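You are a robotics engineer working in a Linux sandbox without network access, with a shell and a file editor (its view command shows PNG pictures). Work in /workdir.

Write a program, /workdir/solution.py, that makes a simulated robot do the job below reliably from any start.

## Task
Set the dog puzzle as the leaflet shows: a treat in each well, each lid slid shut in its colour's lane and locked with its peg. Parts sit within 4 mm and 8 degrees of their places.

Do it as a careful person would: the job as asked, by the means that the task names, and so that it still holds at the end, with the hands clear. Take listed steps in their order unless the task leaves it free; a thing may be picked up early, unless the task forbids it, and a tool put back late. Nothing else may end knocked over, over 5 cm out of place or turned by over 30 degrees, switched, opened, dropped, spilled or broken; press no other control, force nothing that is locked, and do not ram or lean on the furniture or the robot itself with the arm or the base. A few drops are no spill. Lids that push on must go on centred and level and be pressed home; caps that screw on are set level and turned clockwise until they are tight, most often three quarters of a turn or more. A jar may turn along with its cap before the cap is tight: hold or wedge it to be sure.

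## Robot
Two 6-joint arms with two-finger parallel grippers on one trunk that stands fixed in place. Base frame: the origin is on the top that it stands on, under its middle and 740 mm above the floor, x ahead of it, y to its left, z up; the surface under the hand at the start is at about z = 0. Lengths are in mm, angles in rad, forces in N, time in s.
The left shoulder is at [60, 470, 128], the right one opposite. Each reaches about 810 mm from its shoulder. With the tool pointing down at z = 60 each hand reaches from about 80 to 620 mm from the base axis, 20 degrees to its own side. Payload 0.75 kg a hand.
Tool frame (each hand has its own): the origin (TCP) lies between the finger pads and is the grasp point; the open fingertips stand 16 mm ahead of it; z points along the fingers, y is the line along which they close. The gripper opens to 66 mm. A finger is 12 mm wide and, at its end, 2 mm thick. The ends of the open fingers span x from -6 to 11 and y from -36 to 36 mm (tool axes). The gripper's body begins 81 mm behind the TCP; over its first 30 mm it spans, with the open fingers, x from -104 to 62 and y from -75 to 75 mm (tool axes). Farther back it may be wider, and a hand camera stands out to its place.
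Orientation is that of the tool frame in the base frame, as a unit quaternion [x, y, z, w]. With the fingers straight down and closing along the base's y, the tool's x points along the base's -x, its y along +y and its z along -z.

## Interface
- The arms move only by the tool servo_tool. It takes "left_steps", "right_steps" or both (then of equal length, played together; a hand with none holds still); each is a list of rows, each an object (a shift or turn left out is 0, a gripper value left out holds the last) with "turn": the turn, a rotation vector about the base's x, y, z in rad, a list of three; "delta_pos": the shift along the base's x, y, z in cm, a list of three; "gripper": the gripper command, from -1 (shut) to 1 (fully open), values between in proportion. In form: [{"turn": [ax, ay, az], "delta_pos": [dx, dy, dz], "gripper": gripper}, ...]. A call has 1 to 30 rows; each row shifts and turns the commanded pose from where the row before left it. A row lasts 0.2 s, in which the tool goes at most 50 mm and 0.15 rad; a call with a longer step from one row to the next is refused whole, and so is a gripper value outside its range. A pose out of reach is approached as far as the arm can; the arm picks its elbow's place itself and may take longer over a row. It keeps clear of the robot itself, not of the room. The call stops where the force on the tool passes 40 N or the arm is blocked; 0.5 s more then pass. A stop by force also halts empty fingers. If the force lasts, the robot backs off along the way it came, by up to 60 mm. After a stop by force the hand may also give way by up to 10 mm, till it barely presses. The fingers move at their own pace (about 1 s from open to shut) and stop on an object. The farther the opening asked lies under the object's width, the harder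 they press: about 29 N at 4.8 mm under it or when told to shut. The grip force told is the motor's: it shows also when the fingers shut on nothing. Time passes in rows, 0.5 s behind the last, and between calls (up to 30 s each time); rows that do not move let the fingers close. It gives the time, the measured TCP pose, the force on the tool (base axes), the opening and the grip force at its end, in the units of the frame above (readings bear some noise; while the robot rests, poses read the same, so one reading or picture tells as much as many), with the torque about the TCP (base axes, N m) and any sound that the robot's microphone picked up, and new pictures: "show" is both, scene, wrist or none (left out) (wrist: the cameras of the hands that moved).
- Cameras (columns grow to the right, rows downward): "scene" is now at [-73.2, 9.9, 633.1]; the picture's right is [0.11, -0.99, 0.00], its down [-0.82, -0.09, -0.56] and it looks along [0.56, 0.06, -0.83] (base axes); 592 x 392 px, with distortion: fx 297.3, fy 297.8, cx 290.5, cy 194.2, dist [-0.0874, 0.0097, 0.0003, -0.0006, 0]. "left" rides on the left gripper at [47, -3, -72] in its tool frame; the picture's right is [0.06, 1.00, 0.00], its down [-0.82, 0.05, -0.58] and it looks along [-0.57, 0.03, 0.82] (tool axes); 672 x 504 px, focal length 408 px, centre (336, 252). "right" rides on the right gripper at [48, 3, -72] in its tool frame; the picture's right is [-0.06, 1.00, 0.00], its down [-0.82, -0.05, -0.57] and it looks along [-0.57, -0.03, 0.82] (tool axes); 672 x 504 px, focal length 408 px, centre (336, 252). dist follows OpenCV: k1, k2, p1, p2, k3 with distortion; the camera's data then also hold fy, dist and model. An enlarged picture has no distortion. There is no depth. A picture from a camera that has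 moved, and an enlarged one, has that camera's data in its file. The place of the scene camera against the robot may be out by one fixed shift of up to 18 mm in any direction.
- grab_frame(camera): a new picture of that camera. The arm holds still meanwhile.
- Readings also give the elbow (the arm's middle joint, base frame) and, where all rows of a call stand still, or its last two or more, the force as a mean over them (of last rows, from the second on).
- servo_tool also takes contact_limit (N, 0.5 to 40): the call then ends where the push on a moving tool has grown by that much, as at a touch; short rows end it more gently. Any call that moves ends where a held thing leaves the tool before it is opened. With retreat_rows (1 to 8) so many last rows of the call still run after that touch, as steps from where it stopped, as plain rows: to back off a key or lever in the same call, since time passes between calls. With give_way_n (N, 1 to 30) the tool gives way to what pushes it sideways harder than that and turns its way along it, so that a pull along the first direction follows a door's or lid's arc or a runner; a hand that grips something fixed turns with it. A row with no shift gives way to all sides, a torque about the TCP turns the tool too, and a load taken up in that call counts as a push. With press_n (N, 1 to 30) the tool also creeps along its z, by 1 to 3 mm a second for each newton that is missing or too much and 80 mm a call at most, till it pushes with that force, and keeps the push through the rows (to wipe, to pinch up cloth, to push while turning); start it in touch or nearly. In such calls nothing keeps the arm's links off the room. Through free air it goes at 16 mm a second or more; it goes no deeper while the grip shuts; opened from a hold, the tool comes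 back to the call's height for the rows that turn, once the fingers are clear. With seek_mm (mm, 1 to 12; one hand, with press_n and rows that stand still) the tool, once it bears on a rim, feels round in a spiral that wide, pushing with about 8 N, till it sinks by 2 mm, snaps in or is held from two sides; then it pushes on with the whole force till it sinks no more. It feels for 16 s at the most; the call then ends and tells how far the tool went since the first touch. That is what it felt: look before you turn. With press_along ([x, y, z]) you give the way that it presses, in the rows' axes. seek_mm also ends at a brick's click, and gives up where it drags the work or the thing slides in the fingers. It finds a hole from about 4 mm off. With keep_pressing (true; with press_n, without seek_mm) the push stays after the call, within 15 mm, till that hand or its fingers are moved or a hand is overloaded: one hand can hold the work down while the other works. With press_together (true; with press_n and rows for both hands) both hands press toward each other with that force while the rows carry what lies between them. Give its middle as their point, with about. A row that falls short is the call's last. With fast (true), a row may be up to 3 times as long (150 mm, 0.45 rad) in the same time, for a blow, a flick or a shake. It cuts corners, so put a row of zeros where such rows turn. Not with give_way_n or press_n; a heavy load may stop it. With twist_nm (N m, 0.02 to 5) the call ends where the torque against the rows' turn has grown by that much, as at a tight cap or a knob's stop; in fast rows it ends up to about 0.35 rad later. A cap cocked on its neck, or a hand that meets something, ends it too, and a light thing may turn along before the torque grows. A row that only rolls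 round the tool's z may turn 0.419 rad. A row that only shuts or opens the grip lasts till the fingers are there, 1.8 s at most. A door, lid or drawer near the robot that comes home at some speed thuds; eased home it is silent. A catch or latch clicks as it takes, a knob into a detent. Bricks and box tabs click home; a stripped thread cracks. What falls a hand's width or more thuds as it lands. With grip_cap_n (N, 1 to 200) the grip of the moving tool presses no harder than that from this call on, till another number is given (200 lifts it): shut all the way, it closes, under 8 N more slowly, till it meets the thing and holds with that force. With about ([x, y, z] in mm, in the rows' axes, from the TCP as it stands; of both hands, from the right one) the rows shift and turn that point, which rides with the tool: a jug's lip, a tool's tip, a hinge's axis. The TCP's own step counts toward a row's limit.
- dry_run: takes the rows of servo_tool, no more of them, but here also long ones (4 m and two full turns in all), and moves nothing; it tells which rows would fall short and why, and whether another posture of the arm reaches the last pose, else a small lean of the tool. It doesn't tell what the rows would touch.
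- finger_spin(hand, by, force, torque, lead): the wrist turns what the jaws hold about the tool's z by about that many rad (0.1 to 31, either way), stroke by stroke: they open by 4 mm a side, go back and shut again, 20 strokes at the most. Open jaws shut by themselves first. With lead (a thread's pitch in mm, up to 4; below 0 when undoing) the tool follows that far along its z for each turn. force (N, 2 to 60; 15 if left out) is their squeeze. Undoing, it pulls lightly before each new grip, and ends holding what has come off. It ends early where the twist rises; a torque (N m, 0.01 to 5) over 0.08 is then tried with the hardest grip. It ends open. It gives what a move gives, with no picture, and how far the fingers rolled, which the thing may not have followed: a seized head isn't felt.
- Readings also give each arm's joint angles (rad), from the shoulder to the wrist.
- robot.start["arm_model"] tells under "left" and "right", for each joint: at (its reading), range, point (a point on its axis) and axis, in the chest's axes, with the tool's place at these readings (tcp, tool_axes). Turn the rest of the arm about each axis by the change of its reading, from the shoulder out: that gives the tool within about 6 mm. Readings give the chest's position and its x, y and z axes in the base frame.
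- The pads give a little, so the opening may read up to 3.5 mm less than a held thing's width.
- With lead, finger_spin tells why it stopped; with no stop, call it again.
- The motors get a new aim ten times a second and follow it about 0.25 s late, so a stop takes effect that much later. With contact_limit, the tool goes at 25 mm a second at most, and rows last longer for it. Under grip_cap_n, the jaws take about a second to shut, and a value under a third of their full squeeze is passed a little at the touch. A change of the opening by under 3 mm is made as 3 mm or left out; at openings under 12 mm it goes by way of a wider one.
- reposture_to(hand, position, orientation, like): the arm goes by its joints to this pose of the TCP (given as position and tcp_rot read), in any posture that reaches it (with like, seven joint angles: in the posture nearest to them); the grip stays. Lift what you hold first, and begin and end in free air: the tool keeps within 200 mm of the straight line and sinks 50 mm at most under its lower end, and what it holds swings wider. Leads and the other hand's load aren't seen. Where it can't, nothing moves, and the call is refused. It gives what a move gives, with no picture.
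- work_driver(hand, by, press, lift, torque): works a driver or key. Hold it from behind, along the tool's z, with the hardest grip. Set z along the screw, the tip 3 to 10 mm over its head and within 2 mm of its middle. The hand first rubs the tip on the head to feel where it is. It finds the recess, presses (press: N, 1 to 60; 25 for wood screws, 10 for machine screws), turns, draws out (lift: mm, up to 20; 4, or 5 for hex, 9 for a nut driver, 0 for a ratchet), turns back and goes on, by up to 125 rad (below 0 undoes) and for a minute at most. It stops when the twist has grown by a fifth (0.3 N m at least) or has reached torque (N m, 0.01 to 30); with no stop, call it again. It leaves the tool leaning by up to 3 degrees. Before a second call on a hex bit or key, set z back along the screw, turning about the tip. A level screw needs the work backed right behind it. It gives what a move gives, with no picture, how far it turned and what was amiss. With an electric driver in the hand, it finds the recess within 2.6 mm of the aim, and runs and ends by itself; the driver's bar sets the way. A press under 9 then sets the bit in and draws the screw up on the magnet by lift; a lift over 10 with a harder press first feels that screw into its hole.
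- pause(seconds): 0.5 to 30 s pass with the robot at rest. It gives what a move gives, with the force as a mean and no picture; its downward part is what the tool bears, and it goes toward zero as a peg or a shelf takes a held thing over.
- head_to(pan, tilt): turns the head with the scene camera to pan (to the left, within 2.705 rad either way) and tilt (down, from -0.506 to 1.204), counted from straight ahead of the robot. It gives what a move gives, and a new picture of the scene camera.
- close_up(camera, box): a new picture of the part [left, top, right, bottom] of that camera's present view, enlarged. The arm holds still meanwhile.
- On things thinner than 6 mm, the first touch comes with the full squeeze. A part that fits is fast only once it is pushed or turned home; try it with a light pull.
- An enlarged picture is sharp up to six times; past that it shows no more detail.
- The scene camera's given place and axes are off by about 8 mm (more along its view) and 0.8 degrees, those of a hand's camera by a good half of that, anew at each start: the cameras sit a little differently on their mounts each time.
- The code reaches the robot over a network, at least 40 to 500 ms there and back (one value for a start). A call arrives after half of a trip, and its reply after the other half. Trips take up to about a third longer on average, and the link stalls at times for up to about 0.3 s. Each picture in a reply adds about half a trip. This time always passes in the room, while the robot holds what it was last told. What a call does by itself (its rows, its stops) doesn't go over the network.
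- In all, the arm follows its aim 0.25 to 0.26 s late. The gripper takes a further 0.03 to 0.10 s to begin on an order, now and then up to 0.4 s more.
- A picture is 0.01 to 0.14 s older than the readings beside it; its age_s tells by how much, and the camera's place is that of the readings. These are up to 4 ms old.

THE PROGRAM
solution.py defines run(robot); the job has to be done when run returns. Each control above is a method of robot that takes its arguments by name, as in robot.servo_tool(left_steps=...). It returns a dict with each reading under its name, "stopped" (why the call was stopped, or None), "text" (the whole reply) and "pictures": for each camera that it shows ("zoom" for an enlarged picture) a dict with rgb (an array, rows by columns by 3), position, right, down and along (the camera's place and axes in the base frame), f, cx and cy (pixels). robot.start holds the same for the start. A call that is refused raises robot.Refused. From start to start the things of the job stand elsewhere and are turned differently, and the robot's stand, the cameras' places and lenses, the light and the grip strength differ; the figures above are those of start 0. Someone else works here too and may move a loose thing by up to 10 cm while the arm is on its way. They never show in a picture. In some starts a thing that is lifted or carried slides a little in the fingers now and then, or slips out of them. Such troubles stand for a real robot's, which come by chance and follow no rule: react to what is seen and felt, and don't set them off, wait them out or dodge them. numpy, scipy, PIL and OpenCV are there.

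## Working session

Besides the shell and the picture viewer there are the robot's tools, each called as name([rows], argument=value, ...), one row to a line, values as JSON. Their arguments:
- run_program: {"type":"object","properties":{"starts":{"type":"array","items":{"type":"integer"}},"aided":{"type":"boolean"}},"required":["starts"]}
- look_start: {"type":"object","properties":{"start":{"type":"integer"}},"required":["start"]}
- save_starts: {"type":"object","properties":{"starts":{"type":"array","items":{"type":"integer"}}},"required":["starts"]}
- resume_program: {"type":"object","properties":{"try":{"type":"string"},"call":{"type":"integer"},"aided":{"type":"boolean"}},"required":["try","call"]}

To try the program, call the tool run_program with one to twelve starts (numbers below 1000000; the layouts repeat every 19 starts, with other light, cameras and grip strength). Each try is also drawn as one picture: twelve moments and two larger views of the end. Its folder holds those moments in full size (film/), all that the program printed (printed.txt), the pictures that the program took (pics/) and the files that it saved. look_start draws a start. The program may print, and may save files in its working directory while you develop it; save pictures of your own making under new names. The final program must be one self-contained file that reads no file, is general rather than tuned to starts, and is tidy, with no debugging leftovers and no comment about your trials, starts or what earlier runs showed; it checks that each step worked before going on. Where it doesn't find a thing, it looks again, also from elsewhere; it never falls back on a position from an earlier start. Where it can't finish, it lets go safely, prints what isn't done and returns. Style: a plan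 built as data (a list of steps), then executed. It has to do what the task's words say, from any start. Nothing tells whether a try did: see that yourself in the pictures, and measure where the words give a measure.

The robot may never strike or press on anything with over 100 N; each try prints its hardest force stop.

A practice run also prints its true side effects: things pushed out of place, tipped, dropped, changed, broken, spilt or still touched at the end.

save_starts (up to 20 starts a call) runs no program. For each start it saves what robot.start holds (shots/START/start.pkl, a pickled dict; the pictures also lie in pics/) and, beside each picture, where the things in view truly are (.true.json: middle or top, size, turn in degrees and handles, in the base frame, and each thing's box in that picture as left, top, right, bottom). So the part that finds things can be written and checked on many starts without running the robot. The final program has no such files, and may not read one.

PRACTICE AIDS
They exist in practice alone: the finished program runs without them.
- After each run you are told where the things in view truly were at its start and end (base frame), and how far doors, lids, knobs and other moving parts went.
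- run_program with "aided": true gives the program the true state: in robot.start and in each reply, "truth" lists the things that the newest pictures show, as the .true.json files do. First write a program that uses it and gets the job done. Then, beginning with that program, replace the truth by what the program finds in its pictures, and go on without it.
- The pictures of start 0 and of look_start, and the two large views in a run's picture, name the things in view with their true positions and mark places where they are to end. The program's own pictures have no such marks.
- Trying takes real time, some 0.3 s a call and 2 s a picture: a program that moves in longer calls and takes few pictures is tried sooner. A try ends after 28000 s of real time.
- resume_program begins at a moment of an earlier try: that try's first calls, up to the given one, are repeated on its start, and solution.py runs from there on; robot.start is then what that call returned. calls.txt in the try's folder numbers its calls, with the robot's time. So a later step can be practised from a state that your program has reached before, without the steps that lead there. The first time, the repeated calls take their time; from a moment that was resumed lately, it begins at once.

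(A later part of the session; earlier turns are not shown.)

```bash
cd /workdir; cat src/30_vision.py src/35_finding.py
```

```text
# ---------------------------------------------------------------- pictures

# Colour classes after grey balance, as ranges of hue in degrees, each with its least saturation.
HUES = {RED: [(-20, 11, 0.33)], BROWN: [(11, 26, 0.33)], WOOD: [(26, 50, 0.25)],
        YELLOW: [(39.5, 68, 0.48), (35.5, 68, 0.7)], GREEN: [(75, 145, 0.25)], BLUE: [(200, 240, 0.27)]}
# The paints' shares of red, green and blue.
PAINTS = {RED: (0.58, 0.22, 0.20), BLUE: (0.21, 0.30, 0.49), YELLOW: (0.47, 0.39, 0.14), GREEN: (0.31, 0.45, 0.24),
          BROWN: (0.51, 0.31, 0.18)}


def likeness(image, colours):
    """How well the pixels suit each of these colour classes: from 0 to 1, and one half on its border."""
    hue, saturation, value = np.moveaxis(cv2.cvtColor(image, cv2.COLOR_RGB2HSV), -1, 0)
    hue, chroma = (hue + 60) % 360 - 60, saturation * value

    def margin(low, high, least):
        return np.min([(hue - low) / 12, (high - hue) / 12, (saturation - least) / 0.3, (chroma - 16) / 20], 0)

    return [np.clip(0.5 + np.max([margin(*span) for span in HUES[colour]], 0), 0, 1) for colour in colours]


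def classify(image):
    value = np.maximum(np.maximum(image[..., 0], image[..., 1]), image[..., 2])
    labels = np.select([value < 62, value > 205], [DARK, GLARE], OTHER).astype(np.uint8)
    for colour, suits in zip(HUES, likeness(image, HUES)):
        labels[suits > 0.5] = colour
    return labels


def grey_of(picture):
    """A camera's colour cast, taken from the grey table that fills most of its picture."""
    height, width = picture["rgb"].shape[:2]
    pixels = picture["rgb"][height // 8:-height // 8:2, width // 5:-width // 5:2].reshape(-1, 3).astype(float)
    tint = pixels / np.maximum(pixels.mean(1, keepdims=True), 1)
    lit, grey = (pixels.max(1) > 60) & (pixels.max(1) < 200), np.ones(3)
    for tolerance in (0.17, 0.08):
        near = lit & (np.abs(tint - grey).max(1) < tolerance)
        if near.sum() > 300:
            grey = np.median(tint[near], 0)
    return grey


class View:
    """An undistorted, colour-balanced picture with its pixels sorted into colour classes."""

    def __init__(self, picture, grey):
        rgb = np.asarray(picture["rgb"], np.float32)
        self.focal, self.centre = picture["f"], np.array([picture["cx"], picture["cy"]]) - 0.5
        if np.any(picture.get("dist", 0)):
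            lens = np.array([[self.focal, 0, self.centre[0]], [0, picture["fy"], self.centre[1]], [0, 0, 1]])
            ideal = lens.copy()
            ideal[1, 1] = self.focal
            rgb = cv2.undistort(rgb, lens, np.asarray(picture["dist"], float), None, ideal)
        self.size = np.array(rgb.shape[1::-1])
        self.read = shift(*picture["position"])
        self.read[:3, :3] = Rotation.from_matrix(np.c_[picture["right"], picture["down"], picture["along"]]).as_matrix()
        self.image = cv2.GaussianBlur(rgb / grey.astype(np.float32), (0, 0), 0.7)
        self.labels = classify(self.image)
        self.hidden = np.zeros(self.labels.shape, np.uint8)
        self.board = None           # the board's pose before the camera, where it may hide parts
        self.contrast = None

    def project(self, points):
        return points[..., :2] / np.maximum(points[..., 2:], 5.0) * self.focal + self.centre

    def ray(self, pixels):
        flat = (np.asarray(pixels, float) - self.centre) / self.focal
        return np.concatenate([flat, np.ones(flat.shape[:-1] + (1,))], -1)

    def on_level(self, camera, pixels, height):
        """Where the pixels' rays meet a level plane, for a camera at this pose."""
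        rays = self.ray(pixels) @ camera[:3, :3].T
        return camera[:3, 3] + rays * ((height - camera[2, 3]) / np.minimum(rays[..., 2], -0.05))[..., None]

    def lookup(self, layer, pixels):
        index = np.clip(np.rint(pixels).astype(int), 0, self.size - 1)
        return layer[index[..., 1], index[..., 0]]

    def shows(self, pixels, margin=4):
        return ((pixels > margin) & (pixels < self.size - margin - 1)).all(-1) & (self.lookup(self.hidden, pixels) == 0)

    def polygons(self, pieces, pose):
        """The silhouette of each convex piece that lies in front of the camera."""
        placed = [transform(pose, piece) for piece in pieces]
        return [cv2.convexHull(self.project(piece).astype(np.float32))[:, 0]
                for piece in placed if piece[:, 2].max() > 20]

    def mask(self, pieces, pose, grow=0):
        mask = np.zeros(self.labels.shape, np.uint8)
        for polygon in self.polygons(pieces, pose):
            cv2.fillConvexPoly(mask, np.rint(polygon * 8).astype(np.int32), 1, shift=3)
        return cv2.dilate(mask, np.ones((2 * grow + 1,) * 2, np.uint8)) if grow else mask

    def hide(self, pieces, pose, grow=3):
        self.hidden |= self.mask(pieces, pose, grow)

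    def edges(self, pose, points, tangents):
        """Pixels, pixel tangents and outward normals of model edge points."""
        pixels = self.project(transform(pose, points))
        along = unit(self.project(transform(pose, points + 0.1 * tangents)) - pixels)
        return pixels, along, along[:, ::-1] * [-1, 1]

    def find_edges(self, pixels, along, normals, radius, rate):
        """Looks along each normal for the best step in colour; gives its offset and whether there is one.

        rate(steps, inner, outer) weighs each candidate by its step and the colours on its two sides.
        """
        offsets = np.arange(-radius - 3, radius + 3.1, 0.5)
        track = pixels[:, None] + offsets[:, None] * normals[:, None]
        profile = sum(cv2.remap(self.image, (track + side * along[:, None]).astype(np.float32), None,
                                cv2.INTER_LINEAR, borderMode=cv2.BORDER_REPLICATE) for side in (-1.2, 0, 1.2)) / 3
        sides = (profile[:, :-2] + profile[:, 1:-1] + profile[:, 2:]) / 3
        steps = profile[:, 6:-4] - profile[:, 4:-6]
        strength = norm(steps)
        peak = np.zeros(strength.shape, bool)
        peak[:, 1:-1] = (strength[:, 1:-1] >= strength[:, :-2]) & (strength[:, 1:-1] > strength[:, 2:])
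        offsets = offsets[5:-5]
        contrast = strength / (profile[:, 5:-5].mean(2) + 25)
        score = np.sqrt(contrast) * (contrast > 0.04) * peak * rate(steps, sides[:, :-8], sides[:, 8:])
        score *= self.shows(track[:, 5:-5], 2) * np.exp(-0.5 * (offsets / radius) ** 2)
        rows, best = np.arange(len(pixels)), score.argmax(1).clip(1, len(offsets) - 2)
        before, at, after = (strength[rows, best + k] for k in (-1, 0, 1))
        fraction = np.clip(0.5 * (before - after) / np.minimum(before - 2 * at + after, -1e-6), -1, 1)
        return offsets[best] + 0.5 * fraction, score[rows, best] > 0


@dataclass
class Fit:
    """A model's pose in the camera's frame."""
    pose: np.ndarray
    information: np.ndarray     # of a small motion in the model's frame, from the picture alone
    matched: int
    expected: int

    @property
    def share(self):
        return self.matched / max(self.expected, 1)

    @property
    def merit(self):
        """The share of its edge points that were found, which says less where they are few."""
        return self.matched / (self.expected + 5)


def best_fit(fits, least):
    return max((fit for fit in fits if fit.merit > least), key=lambda fit: fit.merit, default=None)


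def adjoint(pose):
    """Turns a small motion given in pose's frame into the same motion given in the outer frame."""
    matrix = np.kron(np.eye(2), pose[:3, :3])
    matrix[3:, :3] = np.cross(pose[:3, 3], pose[:3, :3].T).T
    return matrix


@dataclass
class Prior:
    """An expected pose, with the covariance of a small motion in the model's frame."""
    pose: np.ndarray
    covariance: np.ndarray


def spread(turns, shifts, frame=np.eye(4)):
    """The covariance of independent turns about and shifts along the axes of a frame."""
    carry = adjoint(frame)
    return carry @ np.diag(np.r_[np.ones(3) * turns, np.ones(3) * shifts] ** 2) @ carry.T


def fit_edges(view, outline, rater, pose, prior, radii):
    """Moves a model until its edges lie on the picture's, looking ever nearer to them."""
    pull = np.linalg.inv(prior.covariance)
    for radius in radii:
        points, tangents, kinds = outline(view, pose)
        pixels, along, normals = view.edges(pose, points, tangents)
        shown = view.shows(pixels) & (transform(pose, points)[:, 2] > 20)
        if shown.sum() < 8:
            return Fit(pose, np.zeros((6, 6)), 0, 0)
        offsets, found = view.find_edges(pixels[shown], along[shown], normals[shown], radius, rater(kinds[shown]))
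        points, pixels, normals = (column[shown][found] for column in (points, pixels, normals))
        goals = (pixels * normals).sum(1) + offsets[found]
        for scale in np.array([0.6, 0.35, 0.25]) * radius:
            placed = transform(pose, points)
            errors = goals - (view.project(placed) * normals).sum(1)
            slope = np.c_[normals, -(normals * placed[:, :2]).sum(1) / placed[:, 2]] * view.focal / placed[:, 2:]
            slope = slope @ pose[:3, :3]
            jacobian = np.c_[np.cross(points, slope), slope]
            weights = 1 / (1 + (errors / scale) ** 2) ** 2 / max(1.3, 0.3 * radius) ** 2
            information = jacobian.T @ (jacobian * weights[:, None])
            gradient = jacobian.T @ (weights * errors) + pull @ to_vector(inverse(pose) @ prior.pose)
            pose = pose @ from_vector(np.linalg.solve(information + pull, gradient))
    return Fit(pose, information, int((np.abs(errors) < 1.0).sum()), int(shown.sum()))


def board_rater(kinds):
    kinds = kinds[:, None]

    def rate(steps, *sides):
        inner, outer = map(classify, sides)
        wood_in, wood_out = (np.isin(side, (WOOD, BROWN, GLARE)) for side in (inner, outer))
        hole = wood_out & (wood_in | (inner == DARK)) & (steps.sum(2) > 0)
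        dot = wood_out & (inner == kinds - DOT + RED)
        return np.select([kinds == HOLE, kinds >= DOT, kinds == RIM], [hole, dot, wood_in], wood_in & wood_out)
    return rate


def board_contrast(view):
    """Half-size maps of how well each pixel suits each kind of board edge, in 12 directions."""
    if view.contrast is None:
        wood = cv2.morphologyEx(np.isin(view.labels, (WOOD, BROWN)).astype(np.float32), cv2.MORPH_CLOSE, np.ones((3, 3)))
        inside = cv2.erode(np.maximum(wood, view.labels == DARK) * (view.hidden == 0), np.ones((5, 5)))
        inside *= cv2.dilate(wood, np.ones((9, 9)))
        angles = np.arange(12)[:, None, None] * np.pi / 6
        slopes = []
        for layer, weight in ((np.log(view.image.mean(2) + 15), inside), (wood, view.hidden == 0)):
            smooth = cv2.GaussianBlur(layer, (0, 0), 1.0)
            du, dv = (cv2.pyrDown(cv2.GaussianBlur(cv2.Sobel(smooth, -1, *order) * weight, (0, 0), 1.5))
                      for order in ((1, 0), (0, 1)))
            slopes.append((du * np.cos(angles) + dv * np.sin(angles)).astype(np.float32))
        light, wooden = slopes
        view.contrast = np.stack([np.clip(2 * light, -1, 1), np.clip(-wooden, -0.5, 0.5),
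                                  np.clip(2 * np.abs(light), 0, 0.4), np.clip(wooden, -1, 1)])
    return view.contrast


def search_board(view, poses, reach, keep):
    """Slides each trial pose over the picture by up to reach pixels; gives the best matches."""
    half = reach // 2
    maps = np.pad(board_contrast(view), ((0, 0), (0, 0), (2 * half,) * 2, (2 * half,) * 2))
    windows = np.lib.stride_tricks.sliding_window_view(maps, (2 * half + 1,) * 2, (2, 3))
    results = []
    for pose in poses:
        points, tangents, kinds = BOARD.outline(view, pose)
        pixels, _, normals = view.edges(pose, points, tangents)
        near = ((pixels > 2 - reach) & (pixels < view.size + reach - 4)).all(1) & (transform(pose, points)[:, 2] > 20)
        if near.sum() < 20:
            continue
        u, v = np.rint(pixels[near] / 2).astype(int).T + half
        bins = np.rint(np.arctan2(normals[near, 1], normals[near, 0]) * 6 / np.pi).astype(int) % 12
        votes = windows[np.minimum(kinds[near], DOT), bins, v, u].sum(0)
        slide = 2.0 * (np.array(np.unravel_index(votes.argmax(), votes.shape))[::-1] - half)
        middle = pixels[near].mean(0)
        swing = np.cross(unit(view.ray(middle)), unit(view.ray(middle + slide)))
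        results.append((votes.max(), from_vector(np.r_[swing, 0, 0, 0]) @ pose))
    return [pose for _, pose in sorted(results, key=lambda result: -result[0])[:keep]]


def fit_board(view, prior, poses, reach, keep=3):
    """The best fit of the board that starts from one of the trial poses."""
    fits = [fit_edges(view, BOARD.outline, board_rater, pose, prior, (12, 9, 6, 4, 3, 2))
            for pose in search_board(view, poses, reach, keep)]
    return max(fits, key=lambda fit: fit.matched - 0.3 * fit.expected, default=Fit(prior.pose, np.zeros((6, 6)), 0, 0))


def part_outline(shape):
    """A function that gives points along a part's silhouette, as BoardModel.outline does."""
    def outline(view, pose):
        points, tangents, polygons = [], [], []
        for piece in shape.pieces:
            pixels = view.project(transform(pose, piece)).astype(np.float32)
            order = cv2.convexHull(pixels, clockwise=True, returnPoints=False)[:, 0]
            loop = np.r_[order, order[0]]
            lengths = np.r_[0, np.cumsum(norm(np.diff(pixels[loop], axis=0)))]
            marks = np.arange(0.5, lengths[-1], max(2.0, lengths[-1] / 160))
            side = np.searchsorted(lengths, marks) - 1
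            runs = piece[loop[side + 1]] - piece[loop[side]]
            points.append(piece[loop[side]] + runs * ((marks - lengths[side]) / np.diff(lengths)[side])[:, None])
            tangents.append(unit(runs))
            polygons.append(pixels[order])
        for i, own in enumerate(points):
            pixels = view.project(transform(pose, own))
            for polygon in polygons[:i] + polygons[i + 1:]:
                free = np.array([cv2.pointPolygonTest(polygon, tuple(pixel), True) < -2 for pixel in pixels], bool)
                points[i], tangents[i], pixels = points[i][free], tangents[i][free], pixels[free]
        points, tangents = np.vstack(points), np.vstack(tangents)
        if view.board is not None:
            seen = ~BOARD.hides(transform(inverse(view.board) @ pose, points), view.board)
            points, tangents = points[seen], tangents[seen]
        return points, tangents, np.full(len(points), shape.colour)
    return outline


def part_rater(kinds):
    """A glossy side mirrors what lies round it, so an edge also counts where the colour only tends to the paint's."""
    def rate(steps, *sides):
        within, beyond = (likeness(side, kinds[:1])[0] for side in sides)
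        inner, outer = (norm((side + 3) / (side + 3).sum(2, keepdims=True) - PAINTS[kinds[0]]) for side in sides)
        telling = np.clip((within - beyond - 0.1) / 0.4, 0.15, 1) * (within > 0.3)
        tending = np.clip((outer - inner - 0.015) / 0.05, 0, 0.8) * (beyond < 0.5)
        return np.max([telling, tending, 0.15 * (classify(sides[0]) == GLARE)], 0)
    return rate


def painted(view, shape, pose):
    """How much of a part's outline has its paint just inside it."""
    pixels, _, normals = view.edges(pose, *part_outline(shape)(view, pose)[:2])
    colours = view.lookup(view.image, (pixels - 5 * normals)[view.shows(pixels)])[None]
    return np.mean((likeness(colours, [shape.colour])[0] > 0.3) | (classify(colours) == GLARE))


def fit_part(view, shape, poses, covariance):
    """The best fit of a part that starts from one of these poses in the camera's frame."""
    fits = [fit_edges(view, part_outline(shape), part_rater, pose, Prior(pose, covariance), radii)
            for pose in poses for radii in ((4, 3, 2), (10, 7, 5, 3, 2, 2))]
    for fit in fits:
        fit.matched = int(fit.matched * min(1.0, painted(view, shape, fit.pose) / 0.3)) if fit.matched > 12 else 0
    return max(fits, key=lambda fit: fit.matched - 0.3 * fit.expected)


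# ---------------------------------------------------------------- finding things

def on_table(point):
    return -200 < point[0] < 740 and abs(point[1]) < 610


def spot_board(view, camera):
    """The board's rough pose, up to half a turn, from the patch of wood that has its size."""
    cell, origin = 4.0, np.array([-200.0, -700.0])
    cells = grid(np.arange(260), np.arange(350))
    pixels = view.project(transform(inverse(camera), np.c_[cells * cell + origin, np.full(len(cells), DECK_Z)]))
    labels, shown = view.lookup(view.labels, pixels), view.shows(pixels)
    wood = np.where(np.isin(labels, (WOOD, BROWN)), 1, np.where(labels == OTHER, -1, 0)) * shown
    wood, best = wood.reshape(260, 350).astype(np.float32), (0.3, None)
    offsets = grid(*[np.arange(-55, 56) * cell] * 2)
    for yaw in np.arange(0, 180, 5) * DEG:
        outside = (np.abs(offsets @ turn(2, yaw)[:2, :2]) - BOARD_HALF).max(1).reshape(111, 111)
        template = (outside < 0) / (outside < 0).sum() - ((outside > 12) & (outside < 36)) / 3000
        scores = cv2.filter2D(wood, -1, template.astype(np.float32), borderType=cv2.BORDER_CONSTANT)
        if scores.max() > best[0]:
            middle = np.array(np.unravel_index(scores.argmax(), scores.shape)) * cell + origin
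            best = scores.max(), shift(*middle) @ turn(2, yaw)
    return best[1]


def spot_leaflet(view, camera):
    """The leaflet's pose, from the outline of its bright face; None if nothing looks like it."""
    light = cv2.GaussianBlur(np.log(view.image.min(2) + 30), (0, 0), 1.2)
    foot, top = LEAFLET[0], LEAFLET[1]
    outline = [(foot * [u, 1, 1], unit(top - foot)) for u in np.linspace(-0.95, 0.95, 14)]
    outline += [((foot + v * (top - foot)) * [u, 1, 1], u * X) for u in (-1, 1) for v in np.linspace(0.04, 0.6, 7)]
    points, inward = np.array(outline).transpose(1, 0, 2)

    def score(places, depth):
        poses = inverse(camera) @ shift(places[:, 0], places[:, 1]) @ turn(2, places[:, 2])
        inner, outer = (view.project(transform(poses, points + side * depth * inward)) for side in (1, -1))
        steps = np.clip(view.lookup(light, inner) - view.lookup(light, outer), -0.2, 0.3)
        return (steps * view.shows(inner) * view.shows(outer) * (view.lookup(view.labels, outer) != DARK)).mean(1)

    places = grid(np.arange(400, 860, 12), np.arange(-450, 451, 15), np.arange(-120, -59, 4) * DEG)
    best = places[score(places, 12).argmax()]
    places = best + grid(np.arange(-14, 15, 2), np.arange(-15, 16, 3), np.arange(-4, 5) * DEG)
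    scores = score(places, 6)
    best = places[scores.argmax()]
    return shift(*best[:2]) @ turn(2, best[2]) if scores.max() > 0.08 else None


def match_silhouette(view, camera, shape, box, poses):
    """Slides the silhouette of each pose over a box of the picture; gives (score, pose) for each."""
    sight = inverse(camera)
    outlines = [view.polygons(shape.pieces, sight @ pose) for pose in poses]
    size = max(np.ptp(np.vstack(polygons), axis=0).max() for polygons in outlines)
    scale, side = 40 / size, 52
    corner = box[:2] - 0.8 * side / scale
    own = view.labels == shape.colour
    evidence = np.dstack([own, view.labels == OTHER]) & (view.hidden == 0)[..., None]
    evidence = cv2.blur(evidence.astype(np.float32), (max(1, round(1 / scale)),) * 2)
    evidence = cv2.warpAffine(evidence, np.c_[np.eye(2), -corner] * scale, (box[2:] * scale + 1.6 * side).astype(int))
    matches = []
    for pose, polygons in zip(poses, outlines):
        middle = (np.vstack(polygons).min(0) + np.vstack(polygons).max(0)) / 2
        inside = np.zeros((side, side), np.uint8)
        for polygon in polygons:
            cv2.fillConvexPoly(inside, np.rint(((polygon - middle) * scale + side / 2) * 8).astype(np.int32), 1, shift=3)
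        rim = cv2.dilate(inside, np.ones((9, 9), np.uint8)) - cv2.dilate(inside, np.ones((3, 3), np.uint8))
        template = (np.dstack([inside - 1.5 * rim, -0.7 * inside]) / inside.sum()).astype(np.float32)
        _, score, _, place = cv2.minMaxLoc(cv2.matchTemplate(evidence, template, cv2.TM_CCORR))
        centre = transform(pose, shape.middle)
        pixel = view.project(transform(sight, centre)) + (np.array(place) + side / 2) / scale + corner - middle
        matches.append((score, shift(*view.on_level(camera, pixel, centre[2]) - centre) @ pose))
    return matches


def spot_parts(view, camera, shape, floor, tumbled, near=None, within=np.inf):
    """The best resting pose on each patch of the part's colour, as (score, pose), best first.

    floor(point) tells the height of what a part would rest on there.
    """
    own = ((view.labels == shape.colour) & (view.hidden == 0)).astype(np.uint8)
    _, _, stats, centroids = cv2.connectedComponentsWithStats(cv2.morphologyEx(own, cv2.MORPH_CLOSE, np.ones((3, 3))))
    rests, found = shape.rests(tumbled), []
    for (*box, area), centroid in zip(stats[1:], centroids[1:]):
        options = []
        for level in {floor(view.on_level(camera, centroid, z + shape.height / 2)) for z in (0, DECK_Z)}:
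            point = view.on_level(camera, centroid, level + shape.height / 2)
            scale = transform(inverse(camera), point)[2] / view.focal
            if (not 100 < area * scale**2 < 12000 or scale * view.focal < 50 or not on_table(point)
                    or (near is not None and norm(point[:2] - near[:2]) > within)):
                continue
            for _ in range(2):
                matches = match_silhouette(view, camera, shape, np.array(box), shift(*point[:2], level) @ rests)
                score, pose = max(((score - 0.05 * (tilt(pose) > 0.1), pose) for score, pose in matches), key=first)
                point = transform(pose, shape.middle)
            (left, top), (right, bottom) = np.maximum(centroid + np.array([[-45], [45]]) / scale, 0).astype(int)
            crowding = np.clip(own[top:bottom, left:right].sum() / area - 1.3, 0, 1) * (shape.kind != "treat")
            options.append((score - 0.35 * crowding - 0.3 * (abs(floor(point) - level) > 15), pose))
        found += sorted(options, key=first)[-1:]
    return sorted(found, key=first, reverse=True)
```

```bash
cd /workdir; cat src/40_arm.py src/50_planner.py; cat dev/hook.py dev/sub.py dev/show.sh
```

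```text
# ---------------------------------------------------------------- the arms

WIDE_OPEN = 66.0
PAD = np.array([2.5, 0.0, 12.0])            # where the fingers take hold, in the tool's frame
BACKLASH = np.array([0, 0.011, 0.009, 0, 0, 0])     # how far friction lets a joint trail its command


class Setback(Exception):
    """A step went wrong; it may be tried again after a fresh look."""


def finger_section(opening, side, back):
    """The corners of a finger, some way back from its tip: inner ones first."""
    inner, outer = opening / 2 + 0.097 * back, opening / 2 + 1.65 + 0.44 * back
    low, high = -1.65 - 0.35 * back, 8.4 + 0.2 * back
    return np.array([[x, side * y, 16.05 - back] for y in (inner, outer) for x in (low, high)])


def finger_pieces(opening):
    return [np.vstack([finger_section(opening, side, back) for back in (0, 72)]) for side in (1, -1)]


def fit_fingers(view, eye, opening):
    """Fits the fingers' silhouette, which tells how the camera sits on the hand."""
    points, tangents = [], []
    for side in (1, -1):
        tip, stem = finger_section(opening, side, 0), finger_section(opening, side, 30)
        path = np.array([stem[3], tip[3], tip[1], tip[0], stem[0]])[::side]
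        for start, end in zip(path, path[1:]):
            count = int(min(20, norm(end - start) + 1))
            points.append(np.linspace(start, end, count + 2)[1:-1])
            tangents.append(np.tile(unit(end - start), (count, 1)))
    outline = np.vstack(points), np.vstack(tangents), np.full(sum(map(len, points)), DARK)

    def rate(steps, inner, outer):
        return np.isin(classify(inner), (DARK, OTHER)) & (classify(outer) != DARK) & (steps.sum(2) > 0)

    prior = Prior(inverse(eye), spread(0.4 * DEG, 5.0, eye))
    return fit_edges(view, lambda *_: outline, lambda _: rate, prior.pose, prior, (45, 30, 20, 12, 7, 4, 3, 2))


def small_pose(vector):
    """The pose given by three turns in degrees and three shifts."""
    return from_vector(np.r_[vector[:3] * DEG, vector[3:]])


class Arm:
    """One arm with its gripper and camera. Poses are true ones unless they are called read."""

    def __init__(self, robot, side):
        self.robot, self.side, self.reply = robot, side, robot.start
        self.kinematics = Kinematics(robot.start["arm_model"][side], robot.start["chest position"])
        self.grey = grey_of(robot.start["pictures"][side])
        self.eye = inverse(self.read) @ View(robot.start["pictures"][side], self.grey).read
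        self.errors = np.zeros(18)          # of the joints' zeros, the arm's stand and its hand
        self.slack = np.zeros(6)
        self.drag = np.zeros(3)             # the force that the joints' friction feigns in the present glide
        self.mishaps = []                   # poses at which something went wrong
        self.home = shift(*self.kinematics.shoulder * [1, 0.96, 0] + [270, 0, 260]) @ tool_down(0)
        self.goal = self.home               # of its last travel

    @property
    def read(self):
        pose = shift(*self.reply[f"{self.side}_position"])
        pose[:3, :3] = Rotation.from_quat(self.reply[f"{self.side}_tcp_rot"]).as_matrix()
        return pose

    @property
    def opening(self):
        return self.reply[f"{self.side}_gripper_width"]

    @property
    def force(self):
        return np.array(self.reply[f"{self.side}_contact_force"])

    @property
    def pose(self):
        return self.true_pose(self.kinematics.joints(self.read), self.errors)

    @property
    def camera(self):
        return self.pose @ self.eye

    def true_pose(self, joints, errors):
        return small_pose(errors[6:12]) @ self.kinematics.tool(joints + errors[:6] * DEG) @ small_pose(errors[12:])

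    def joints_for(self, pose):
        """The joint readings that put the tool at a true pose."""
        ideal = inverse(small_pose(self.errors[6:12])) @ pose @ inverse(small_pose(self.errors[12:]))
        return self.kinematics.joints(ideal) - self.errors[:6] * DEG

    def look(self):
        view = View(self.robot.grab_frame(camera=self.side)["pictures"][self.side], self.grey)
        view.hide(finger_pieces(self.opening), inverse(self.eye), 4)
        return view

    def find_fingers(self):
        """Measures the camera's colour cast and its place on the hand; tells whether that worked."""
        picture = self.robot.grab_frame(camera=self.side)["pictures"][self.side]
        self.grey = grey_of(picture)
        fit = fit_fingers(View(picture, self.grey), self.eye, self.opening)
        if fit.share > 0.6:
            self.eye = inverse(fit.pose)
        return fit.share > 0.6

    def rows(self, path):
        """The rows that lead the hand along a path of read poses."""
        steps = [difference(after, before) for before, after in zip([self.read, *path], path)]
        counts = [int(max(norm(step[:3]) / 0.145, norm(step[3:]) / 45)) + 1 for step in steps]
        return [{"turn": (step[:3] / count).tolist(), "delta_pos": (step[3:] / count / 10).tolist()}
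                for step, count in zip(steps, counts) for _ in range(count)]

    def play(self, path, opening=None, **options):
        rows = self.rows(path)
        if opening is not None:
            rows[0]["gripper"] = float(np.clip(2 * opening / WIDE_OPEN - 1, -1, 1))
        for start in range(0, len(rows), 30):
            self.reply = self.robot.servo_tool(**{f"{self.side}_steps": rows[start:start + 30]}, **options)
            if self.reply["stopped"] or "out of reach" in self.reply["text"]:
                self.slack = np.zeros(6)
                raise Setback(f"the {self.side} arm stopped: {self.reply['stopped'] or 'out of reach'}")

    def reaches(self, stations):
        """Asks the robot itself whether it can go through these joint angles."""
        path = self.route(stations, 0.3)
        rows = [{"turn": step[:3].tolist(), "delta_pos": (step[3:] / 10).tolist()}
                for step in map(difference, path, [self.read, *path])]
        try:
            return "would fall short" not in self.robot.dry_run(**{f"{self.side}_steps": rows[:30]})["text"]
        except self.robot.Refused:
            return False

    def route(self, stations, pace=0.06):
        """Read poses that lead through these joint angles, easing in and out and never sagging."""
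        path, start = [], self.kinematics.joints(self.read)
        for end in stations:
            count = int(1.3 * (np.abs(end - start) * [1, 1, 0.7, 0.6, 0.6, 0.45]).max() / pace) + 2
            even = np.arange(count + 1) / count
            done = even - 0.6 * np.sin(2 * np.pi * even) / (2 * np.pi)
            poses = self.kinematics.tool(start + done[:, None] * (end - start))
            poses[:, 2, 3] = np.maximum(poses[:, 2, 3], np.interp(done, [0, 1], poses[[0, -1], 2, 3]))
            path, start = path + list(poses[1:]), end
        return path

    def follow(self, stations, goal, opening=None):
        path, self.goal = self.route(stations), goal
        joints = self.kinematics.joints(np.array([self.read, *path]))
        self.play(path, opening)
        self.drag = np.zeros(3)
        self.slack = BACKLASH * np.clip((joints[-1] - joints[-min(5, len(joints))]) / 0.02, -1, 1)

    def grip(self, opening, force=None):
        self.play([self.read], opening, **({"grip_cap_n": force} if force else {}))

    def nudge(self, goal, tip, pace, opening=None):
        """Shifts the command by what the tip, a point of the tool, lacks of its goal.

        The big joints stick, so small sideways errors are taken out by leaning the wrist.
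        """
        wrist = -self.kinematics.hand * Z
        aside = (transform(goal, wrist) - transform(self.pose, wrist)) * [1, 1, 0]
        if norm(aside) < 7.5:
            lever, aside = goal[:3, :3] @ (tip - wrist), unit(aside) * min(norm(aside), 4.0)
            goal = about(transform(goal, tip), from_vector(np.r_[np.cross(lever, aside) / (lever @ lever), 0, 0, 0])) @ goal
        joints, now = self.joints_for(goal), self.kinematics.joints(self.read)
        if norm(transform(goal, wrist) - transform(self.pose, wrist)) > 6.0:
            slack = np.where(np.abs(joints - now) > 0.006, BACKLASH * np.sign(joints - now), self.slack)
            joints, self.slack = joints + slack - self.slack, slack
        step = difference(self.kinematics.tool(joints), self.read)
        count = int(max(norm(step[3:]) / pace, norm(step[:3]) / 0.05)) + 1
        self.play([moved(self.read, step * (row + 1) / count) for row in range(count)], opening)

    def lack(self, goal, tip=PAD):
        return transform(goal, tip) - transform(self.pose, tip)

    def glide(self, goal, tip=PAD, way=-Z, stride=25.0, within=(1.0, 2.5), opening=None):
        """Goes along a line to the goal in strides, keeping the tip on that line.

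        within holds the errors allowed across and along the line; with no limit across, it never turns back.
        It ends early where something bars the way, and takes the push off again. Gives what is left of the way.
        """
        barred, spare, arrived, onward = 0.0, 6, False, np.isinf(within[0])
        for _ in range(40):
            lack = self.lack(goal, tip)
            ahead = lack @ way
            arrived = (ahead if onward else abs(ahead)) < within[1] + 1.5 * arrived
            spare -= arrived
            aligned = (norm(difference(goal, self.pose)[:3]) < 1.6 * DEG
                       and norm((lack - ahead * way) * [1, 1, 0.3]) < within[0])
            if arrived and opening is None and (onward or aligned or spare < 0):
                break
            advance = 0.0 if arrived else np.clip(ahead, -stride, min(stride, max(0.65 * ahead, 8.0)))
            self.nudge(shift(*(advance - ahead) * way) @ goal, tip, max(2.0, stride / 4), opening)
            opening = None
            gained, push, drag = ahead - self.lack(goal, tip) @ way, -self.force @ way, self.drag @ way
            pressed = 1 < drag < push - 5 and gained < 0.8 * advance
            barred = barred + advance - gained if advance > 0 and (pressed or gained < 0.4 * advance) else 0.0
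            if barred > 13.0 or (barred and pressed):
                self.play([shift(*-barred * way) @ self.read])
                return ahead - gained
            if advance > 0 and not barred:
                self.drag = way * max(drag, push, 3.0)
        return self.lack(goal, tip) @ way

    def rise(self, height, opening=None):
        """Goes straight up by about that much."""
        if height > 3:
            self.nudge(shift(z=height) @ self.pose, PAD, 10.0, opening)


@dataclass
class Sighting:
    """The board as a hand's camera saw it at some joint readings."""
    arm: Arm
    joints: np.ndarray
    fit: Fit

    def misfit(self, errors, board):
        """How far a guess of the arm's errors and the board's pose is off, in standard deviations."""
        camera = self.arm.true_pose(self.joints, errors) @ self.arm.eye
        covariance = (np.linalg.inv(self.fit.information + 1e-6 * np.eye(6))
                      + spread(0.12 * DEG, 0.4, inverse(self.fit.pose)))
        return np.linalg.solve(np.linalg.cholesky(covariance), to_vector(inverse(camera @ self.fit.pose) @ board))


def calibrate(arms, sightings, board):
    """The arms' errors and the level board that explain the sightings best, and the misfit that is left."""
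    expected = np.r_[1.2, 1.2, 1.2, 4, 4, 4, 0.15, 0.15, 0.3, 1, 1, 0.7, 0.3, 0.3, 0.3, 0.5, 0.5, 0.5]
    expected = np.r_[np.tile(expected, len(arms)), 15, 15, 1.5]

    def unpack(values):
        return dict(zip(arms, values[:-3].reshape(-1, 18))), board @ shift(*values[-3:-1]) @ turn(2, values[-1] * DEG)

    def misfits(values):
        errors, pose = unpack(values)
        return np.concatenate([sighting.misfit(errors[sighting.arm], pose) for sighting in sightings] + [values / expected])

    start = np.r_[np.concatenate([arm.errors for arm in arms]), 0, 0, 0]
    result = least_squares(misfits, start, x_scale=expected, ftol=1e-4)
    return *unpack(result.x), 2 * result.cost


# ---------------------------------------------------------------- planning

CLEAR_Z = 80.0              # a hand and its load travel at least this high over the table
LONGEST_SPAN = 588.0        # from shoulder to wrist
LEANS = np.arange(-60, 61, 10) * DEG
GRIP_HEIGHT = {"treat": 12.0, "lid": 17.0, "peg": 40.0}
FACES = np.array([[np.cos(yaw) * np.cos(rise), np.sin(yaw) * np.cos(rise), np.sin(rise)]
                  for yaw, rise in grid(np.arange(8) * 45, [0, 29]) * DEG] + [Z, -Z])
# Balls (x, y, z, radius) that cover the gripper's body, its cameras and the wrist, in the tool's frame.
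HAND_BALLS = np.array([[0, y, -100, 27] for y in (-54, -27, 0, 27, 54)]
                      + [[-45, 0, -105, 28], [-80, -10, -106, 28], [-80, 10, -106, 28], [44, 0, -82, 21],
                         [0, 0, -140, 45], [0, 0, -190, 42]], float)


def solid(corners, pose, margin):
    """The faces (normal, offset) of a convex body round the corners, grown by a margin."""
    normals = FACES @ pose[:3, :3].T
    return np.c_[normals, (transform(pose, corners) @ normals.T).max(0) + margin]


def hand_balls(opening):
    balls = [HAND_BALLS]
    for side in (1, -1):
        for back in (0, 4, 8, 12, 16, 21, 27, 35, 46, 60):
            corners = finger_section(opening, side, back)
            points = corners if back < 20 else np.vstack([corners, corners[2:].mean(0)])
            balls.append(np.c_[points, np.full(len(points), 0.04 * back)])
    return np.vstack(balls)


def clearances(tools, balls, solids):
    """For each tool pose, the least distance of balls that ride on the tool from the table and from each solid."""
    centres = transform(tools, balls[:, :3])
    gaps = np.full(tools.shape[:-2] + (len(solids) + 1,), np.inf)
    gaps[..., -1] = (centres[..., 2] - balls[:, 3]).min(-1)
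    for index, faces in enumerate(solids):
        near = (tools[..., :3, 3] @ faces[:, :3].T - faces[:, 3]).max(-1) < 240
        gaps[near, index] = ((centres[near] @ faces[:, :3].T - faces[:, 3]).max(-1) - balls[:, 3]).min(-1)
    return gaps


def posture_cost(arm, tools, leeway=0.0):
    """Grows as the arm nears the ends of its reach or of a joint's range; infinite beyond them or past the mast."""
    kinematics = arm.kinematics
    joints, wrist = arm.joints_for(tools), kinematics.wrist(tools)
    span = np.maximum(norm(wrist), norm(kinematics.wrist(kinematics.tool(joints))))
    room = np.minimum(joints - kinematics.limits[:, 0], kinematics.limits[:, 1] - joints).min(-1)
    room = np.minimum(room - 0.2, joints[..., 4] - 0.3)
    cost = (np.maximum(span - 545, 0) / 25) ** 2 + (np.maximum(250 - span, 0) / 30) ** 2
    cost += np.exp(-np.maximum(room, 0) / 0.1) + np.abs(joints[..., 3])
    clear = (wrist[..., 0] > 20) | (norm(wrist[..., :2]) < 395)
    return np.where((span < LONGEST_SPAN + 2 * leeway) & (room > -0.04 * leeway) & clear, cost, np.inf)


def lean_of(tools):
    return np.arccos(np.clip(-tools[..., 2, 2], -1, 1))


def mishap_cost(arm, tools):
    """Makes a new try differ from those that went wrong."""
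    return sum(2.0 * (norm(tools[..., :2, 3] - pose[:2, 3]) < 50) * ((tools[..., :3, :3] * pose[:3, :3]).sum((-1, -2)) > 2.8)
               for pose in arm.mishaps)


def work_cost(arm, tools, lift, opening, solids, leeway=0.0):
    """What it costs to come straight down to each tool pose from lift above it; leeway eats into the margins."""
    cost = posture_cost(arm, tools, leeway) + posture_cost(arm, shift(z=lift) @ tools, leeway)
    cost += 4 * lean_of(tools) ** 2 + mishap_cost(arm, tools)
    usable = np.isfinite(cost)
    gaps = np.min([clearances(shift(z=z) @ tools[usable], hand_balls(opening), solids) for z in (0, lift / 3, lift)], 0)
    cost[usable] += np.where(gaps > -leeway, 3 * np.exp(-np.maximum(gaps, -leeway) / 3), np.inf).sum(-1)
    return cost


def blindness(arm, tools, board):
    """Grows as less of the board lies in the open upper part of the hand's picture."""
    points = transform(inverse(tools @ arm.eye) @ board, BOARD.points[::6])
    seen = (np.abs(points[..., 0]) < 0.8 * points[..., 2]) & (np.abs(points[..., 1] + 0.28 * points[..., 2]) < 0.32 * points[..., 2])
    return 3 * np.exp(-seen.mean(-1) / 0.1)


def holds(height):
    """The tool's poses in a part's frame, by yaw and lean, with the pads on its axis at a height."""
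    yaws = np.arange(YAWS) * 2 * np.pi / YAWS
    return shift(z=height) @ tool_down(yaws[:, None], LEANS) @ shift(*-PAD)


def grip_width(shape, hold):
    """The part's width between the fingers."""
    return np.ptp(hold[..., :3, 1] @ shape.pieces[-1].T, axis=-1)


def lift_over(pose):
    """How far a part at this pose, or a hand that takes it, rises to travel."""
    return max(CLEAR_Z - pose[2, 3], 45.0)


def grip_costs(shape):
    """What each hold on an upright part costs: its narrowest side is best, and an oval also takes one on its ends."""
    widths = grip_width(shape, holds(GRIP_HEIGHT[shape.kind]))
    on_ends = (widths > widths.max() - 0.3) & (shape is PEGS[GREEN])
    return np.select([widths < widths.min() + 0.3, on_ends], [0.0, 3.0], np.inf)


def hold_costs(arm, shape, pose, solids, spare, leeway=0.0):
    """The cost of each hold on a part at pose, with the fingers wider than the part by spare."""
    options = holds(GRIP_HEIGHT[shape.kind])
    tools, openings = pose @ options, grip_width(shape, options).round() + spare
    usable = (np.abs(tools[..., 2, 1]) < 0.2) & (lean_of(tools) < 65 * DEG)
    costs = np.full(usable.shape, np.inf)
    for opening in np.unique(openings[usable]):
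        alike = usable & (openings == opening)
        costs[alike] = work_cost(arm, tools[alike], lift_over(pose), opening, solids, leeway)
    return costs


def by_heading(costs):
    """The costs of the holds on an upright part, for each heading that it may be turned to."""
    return np.array([np.roll(costs, -spin, 0) for spin in range(YAWS)])


@dataclass
class Grasp:
    """A way to take a part: with which arm, by which of its ends and with which hold."""
    cost: float
    arm: Arm
    end: np.ndarray
    hold: np.ndarray


@dataclass
class Stage:
    """A bare place on the table, where a part can be stood and taken anew."""
    pose: np.ndarray
    holds: dict             # by arm, the cost of each heading and hold
    onward: np.ndarray      # by heading, the cost of taking the part from there to its seat


def viewpoints(arm, spots, distance, solids, margin):
    """Tool poses from which the hand's camera looks at one of the spots."""
    leans = np.array([-20, -5, 10, 25]) * DEG
    turns = tool_down(np.arange(YAWS)[:, None] * 2 * np.pi / YAWS, leans).reshape(-1, 4, 4)
    focus = transform(arm.eye, distance * unit(np.array([0, -0.15, 1])))
    tools = np.concatenate([shift(*spot) @ turns @ shift(*-focus) for spot in spots])
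    tools = tools[posture_cost(arm, tools) < 2.5]
    return tools[clearances(tools, hand_balls(WIDE_OPEN), solids).min(-1) > margin]


def far_apart(arm, tools, count):
    """Some of the tool poses, each as unlike those before it in posture as can be."""
    joints = arm.joints_for(tools) * [2, 2, 1.5, 1.5, 1.5, 0.6]
    chosen = [norm(joints - joints.mean(0)).argmin()]
    while len(chosen) < min(count, len(tools)):
        chosen.append(norm(joints[:, None] - joints[chosen]).min(1).argmax())
    return tools[chosen]


def find_route(arm, goal, balls, solids):
    """Joint angles that lead to the goal: directly if that is free, else by way of the arm drawn in."""
    kinematics = arm.kinematics
    start, end = kinematics.joints(arm.read), arm.joints_for(goal)
    drawn = kinematics.joints(shift(*kinematics.shoulder + [290, 0, 80]) @ tool_down(0))
    leave, arrive = (np.r_[joints[0], drawn[1:5], joints[5]] for joints in (start, end))
    options = []
    for stations in ([end], [arrive, end], [leave, end], [leave, arrive, end]):
        tools = arm.true_pose(kinematics.joints(np.array([arm.read, *arm.route(stations)])), arm.errors)
        gaps = clearances(tools, balls, solids).min(-1)
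        options.append((min(gaps.min() - min(gaps[0], gaps[-1], 12.0), -2.0), stations))
    return max(options, key=first)[1]




# ================= dev hook =================
import pickle as _pk, traceback as _tb, os as _os
CASES = []
LOG, DBG, _S = [], [], {'t': 0, 'truth': {}, 'fits': [], 'n': 0, 'ov': {}}
def dbg(*a): DBG.append('%4d %4.0f ' % (_S['n'], _S['t']) + ' '.join(str(x) for x in a))
def _f(v, d=1): return '(' + ' '.join('%.*f' % (d, x) for x in np.ravel(v)) + ')'
class _Logged:
    def __init__(s, r):
        s._r = r; s.Refused = r.Refused; s.start = r.start; s._log('start', {}, r.start)
    def _log(s, name, k, o):
        o = dict(o); _S['t'] = o.get('t', _S['t']); _S['n'] = len(LOG)
        if o.get('pictures') and 'truth' in o: _S['truth'] = o['truth']
        o['pictures'] = {c: dict(p, rgb=None) for c, p in o.get('pictures', {}).items()}
        LOG.append((name, k, o))
        if name == 'dry_run': dbg('dry', o['text'][:200].replace('\n', ' '))
    def __getattr__(s, name):
        def call(**k):
            if _S['t'] > 3600: raise RuntimeError('dev time cap')
            o = getattr(s._r, name)(**k); s._log(name, k, o); return o
        return call
def _truth(shape, pose):
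    key = 'board' if shape is None else 'dog treat' if shape is TREAT else COLOUR_NAMES[shape.colour] + ' sl' if shape.kind == 'lid' else {RED: 'round', BLUE: 'square', YELLOW: 'six', GREEN: 'oval'}[shape.colour]
    T = [shift(*t['centre'][:2], t['foot_top_z'][0]) @ turn(2, t['yaw'] * DEG) for t in _S['truth'] if key in t['name']]
    return min(T, key=lambda t: norm(t[:3, 3] - pose[:3, 3])) if T else None
def _err(shape, pose):
    if pose is None: return 'None'
    T = _truth(shape, pose); k = shape.symmetry if shape else 1
    return _f(pose[:3, 3]) + ' h%.1f t%.1f' % (heading(pose) / DEG, tilt(pose) / DEG) + ('' if T is None else ' err' + _f((pose - T)[:3, 3]) + '%.1f' % (wrap((heading(pose) - heading(T)) * k) / k / DEG))
def _draw(view, outline, fit, tag):
    im = _S['ov'].get(_S['n'])
    im = np.clip(view.image, 0, 255).astype(np.uint8)[..., ::-1].copy() if im is None else cv2.imdecode(im, 1)
    px = view.project(transform(fit.pose, outline(view, fit.pose)[0]))
    for u, k in zip(px, view.shows(px)):
        if k: cv2.circle(im, tuple(np.rint(u).astype(int).tolist()), 1, (0, 255, 0) if outline == BOARD.outline else (255, 0, 255), -1)
    cv2.putText(im, '%d %s %d/%d' % (_S['n'], tag, fit.matched, fit.expected), (4, 16 if outline == BOARD.outline else 34), 0, 0.55, (255, 255, 255), 2)
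    _S['ov'][_S['n']] = cv2.imencode('.jpg', im, [cv2.IMWRITE_JPEG_QUALITY, 88])[1]
def _wrap(owner, name, after=None, before=None):
    g = globals(); f = g.get(name) if owner is None else getattr(owner, name, None)
    if f is None: return
    def w(*a, **k):
        if before: before(*a, **k)
        r = None
        try:
            r = f(*a, **k); return r
        except Setback as e:
            if not getattr(e, 'seen', 0): e.seen = 1; dbg('SETBACK', name, e)
            raise
        finally:
            try:
                if after: after(r, *a, **k)
            except Exception as e: dbg('hookerr', name, repr(e))
    if owner is None: g[name] = w
    else: setattr(owner, name, w)
def _fs():
    F = _S['fits']; F = F if len(F) < 5 else [F[0], max(F, key=lambda f: f.share)]; s = ' '.join('%d/%d' % (f.matched, f.expected) for f in F); _S['fits'] = []; return s
def _best(r, view, shape, poses, cov):
    _S['fits'].append(r)
    if 'last' not in _S or r.share > _S['last'][2].share: _S['last'] = (view, part_outline(shape), r, str(shape))
    CASES.append(dict(n=_S['n'], shape=str(shape), poses=np.array(poses), cov=cov, board=view.board, hidden=cv2.imencode('.png', view.hidden)[1], pose=r.pose, matched=r.matched, expected=r.expected))
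def _part_done(tag):
    if 'last' in _S: _draw(*_S.pop('last'))
    return tag + ' ' + _fs()
_wrap(None, 'fit_part', _best)
_wrap(None, 'fit_board', lambda r, view, *a, **k: (dbg('fit_board', r.matched, r.expected), _draw(view, BOARD.outline, r, 'board') if r.share > .3 else 0))
_wrap(None, 'fit_fingers', lambda r, *a: dbg('fingers %.2f' % r.share))
_wrap(None, 'fit_edges', lambda r, view, outline, *a: _S.setdefault('bf', []).append(r) if outline == BOARD.outline else 0)
_wrap(None, 'calibrate', lambda r, arms, s, b: dbg('cal', len(s), 'chi %.1f' % r[2], _f(r[0][s[-1].arm][:6]), _err(None, r[1])))
def _wb(r, w, arm, view, *a, **k):
    F = _S['bf']; _draw(view, BOARD.outline, F[0], 'board'); dbg('  board', ' '.join('%d/%d' % (f.matched, f.expected) for f in F), _err(None, w.board))
_wrap(World, 'watch_board', _wb, lambda *a, **k: _S.update(bf=[]))
_wrap(World, 'watch_load', lambda r, w, p, *a, **k: dbg(_part_done('  load'), 'pad', _f(transform(p.hold, PAD)), 'lean %.1f side %.1f' % (np.arctan2(p.hold[2, 0], -p.hold[2, 2]) / DEG, p.hold[2, 1] / DEG), _err(p.shape, p.arm.pose @ inverse(p.hold))))
def _ws(r, w, arm, p, *a, **k):
    s = _part_done('  part')
    if p.pose is None or w.floor(p.pose[:3, 3]) == 0: return dbg(s, _err(p.shape, p.pose))
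    B, T, seat = _truth(None, w.board), _truth(p.shape, p.pose), inverse(w.board) @ p.pose
    dbg(s, 'seat', _f(seat[:3, 3]), 'h%.1f t%.1f' % (heading(seat) / DEG, tilt(seat) / DEG), '' if B is None or T is None else 'true' + _f((inverse(B) @ T)[:3, 3]))
_wrap(World, 'locate', _ws)
def _route(r, arm, goal, balls, solids):
    g = clearances(arm.true_pose(arm.kinematics.joints(np.array([arm.read, *arm.route(r)])), arm.errors), balls, solids).min(-1)
    if g.min() < min(g[0], g[-1], 12) - 3 or g.min() < -4: dbg('    ROUTE tight', arm.side, len(r), _f([g[0], g.min(), g[-1]]))
_wrap(None, 'find_route', _route)
_wrap(World, 'find_parts', lambda r, w, *a, **k: [dbg('  leaflet', None if w.leaflet is None else _f(w.leaflet[:2, 3], 0))] + [dbg('  found', p.shape, _err(p.shape, p.pose)) for p in w.parts if p.seat is None and not p.arm])
_wrap(World, 'find_board', lambda r, w: dbg('  scene board', _err(None, w.board)))
_wrap(World, 'search', lambda r, w, p: dbg('  search', p.shape, _err(p.shape, p.pose)))
def _gl(r, arm, goal, tip=PAD, *a, **k):
    dbg('    glide', ' '.join(_f(x) for x in _S['tr']).replace('-0.0', '0.0'), 'z%.0f' % transform(goal, tip)[2], 'F' + _f(arm.reply[arm.side + '_contact_force'], 0)); _S['goal'] = None
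_wrap(Arm, 'glide', _gl, lambda arm, goal, tip=PAD, *a, **k: _S.update(goal=(goal, tip), tr=[arm.lack(goal, tip)]))
_wrap(Arm, 'nudge', lambda r, arm, *a, **k: _S['tr'].append(np.r_[arm.lack(*_S['goal']), arm.force[2]]) if _S.get('goal') else 0)
_wrap(Arm, 'grip', lambda r, arm, o, *a: dbg('    grip %.1f -> %.1f' % (o, arm.opening), arm.reply[arm.side + '_gripper_force']))
_wrap(Job, 'plan_pick', lambda r, j, p, s: r and dbg('  plan', r[0].side, 'lean %.0f' % (np.arctan2(r[1][2, 0], -r[1][2, 2]) / DEG), 'span %.0f' % norm(r[0].kinematics.wrist(p.pose @ r[1]))))
for _n in ('set_part', 'slide_lid'): _wrap(Job, _n, None, lambda j, s: dbg('STEP', s.text))
for _n in ('stand_aside', 'recover', 'insert', 'review'): _wrap(Job, _n, None, lambda *a, _n=_n, **k: dbg(' ', _n))
_run = run
def run(robot):
    try:
        _run(_Logged(robot))
    except Exception:
        print('CRASH', _tb.format_exc()); dbg('CRASH', _tb.format_exc())
    finally:
        open('dbg.txt', 'w').write('\n'.join(DBG) + '\n')
        _pk.dump(_S['ov'], open('ov.pkl', 'wb'))
        _pk.dump(CASES, open('cases.pkl', 'wb'))
        _pk.dump(LOG, open('log.pkl', 'wb'))
def sub(f,a,b,n=1):
    f='/workdir/'+f
    s=open(f).read(); assert s.count(a)>=1,(f,a); open(f,'w').write(s.replace(a,b) if n==0 else s.replace(a,b,n))
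def between(f,a,z,b):
    """replace from start of a up to (not including) z"""
    f='/workdir/'+f
    s=open(f).read(); i=s.index(a); j=s.index(z,i+1) if z else len(s); open(f,'w').write(s[:i]+b+s[j:])
#!/bin/bash
# show.sh RUN [brief|mid|full] : condensed trace
d=$(ls -d /workdir/runs/$1* | tail -1)
case ${2:-brief} in
 brief) grep -E "STEP|SETBACK|CRASH|Error|seat|ROUTE|stand_aside|review|search|hookerr|File" $d/dbg.txt | sed -E 's/STEP (put a treat into the|lay the|slide the|lock the) ([a-z]+).*/\1 \2/; s/put a treat into the/TREAT/; s/lay the/LAY/; s/slide the/SLIDE/; s/lock the/PEG/; s/ +/ /g';;
 mid) grep -vE "found|fit_board|leaflet|glide| dry | cal [1-7] " $d/dbg.txt | sed -E 's/ +/ /g';;
 full) sed -E 's/ +/ /g' $d/dbg.txt;;
esac
```

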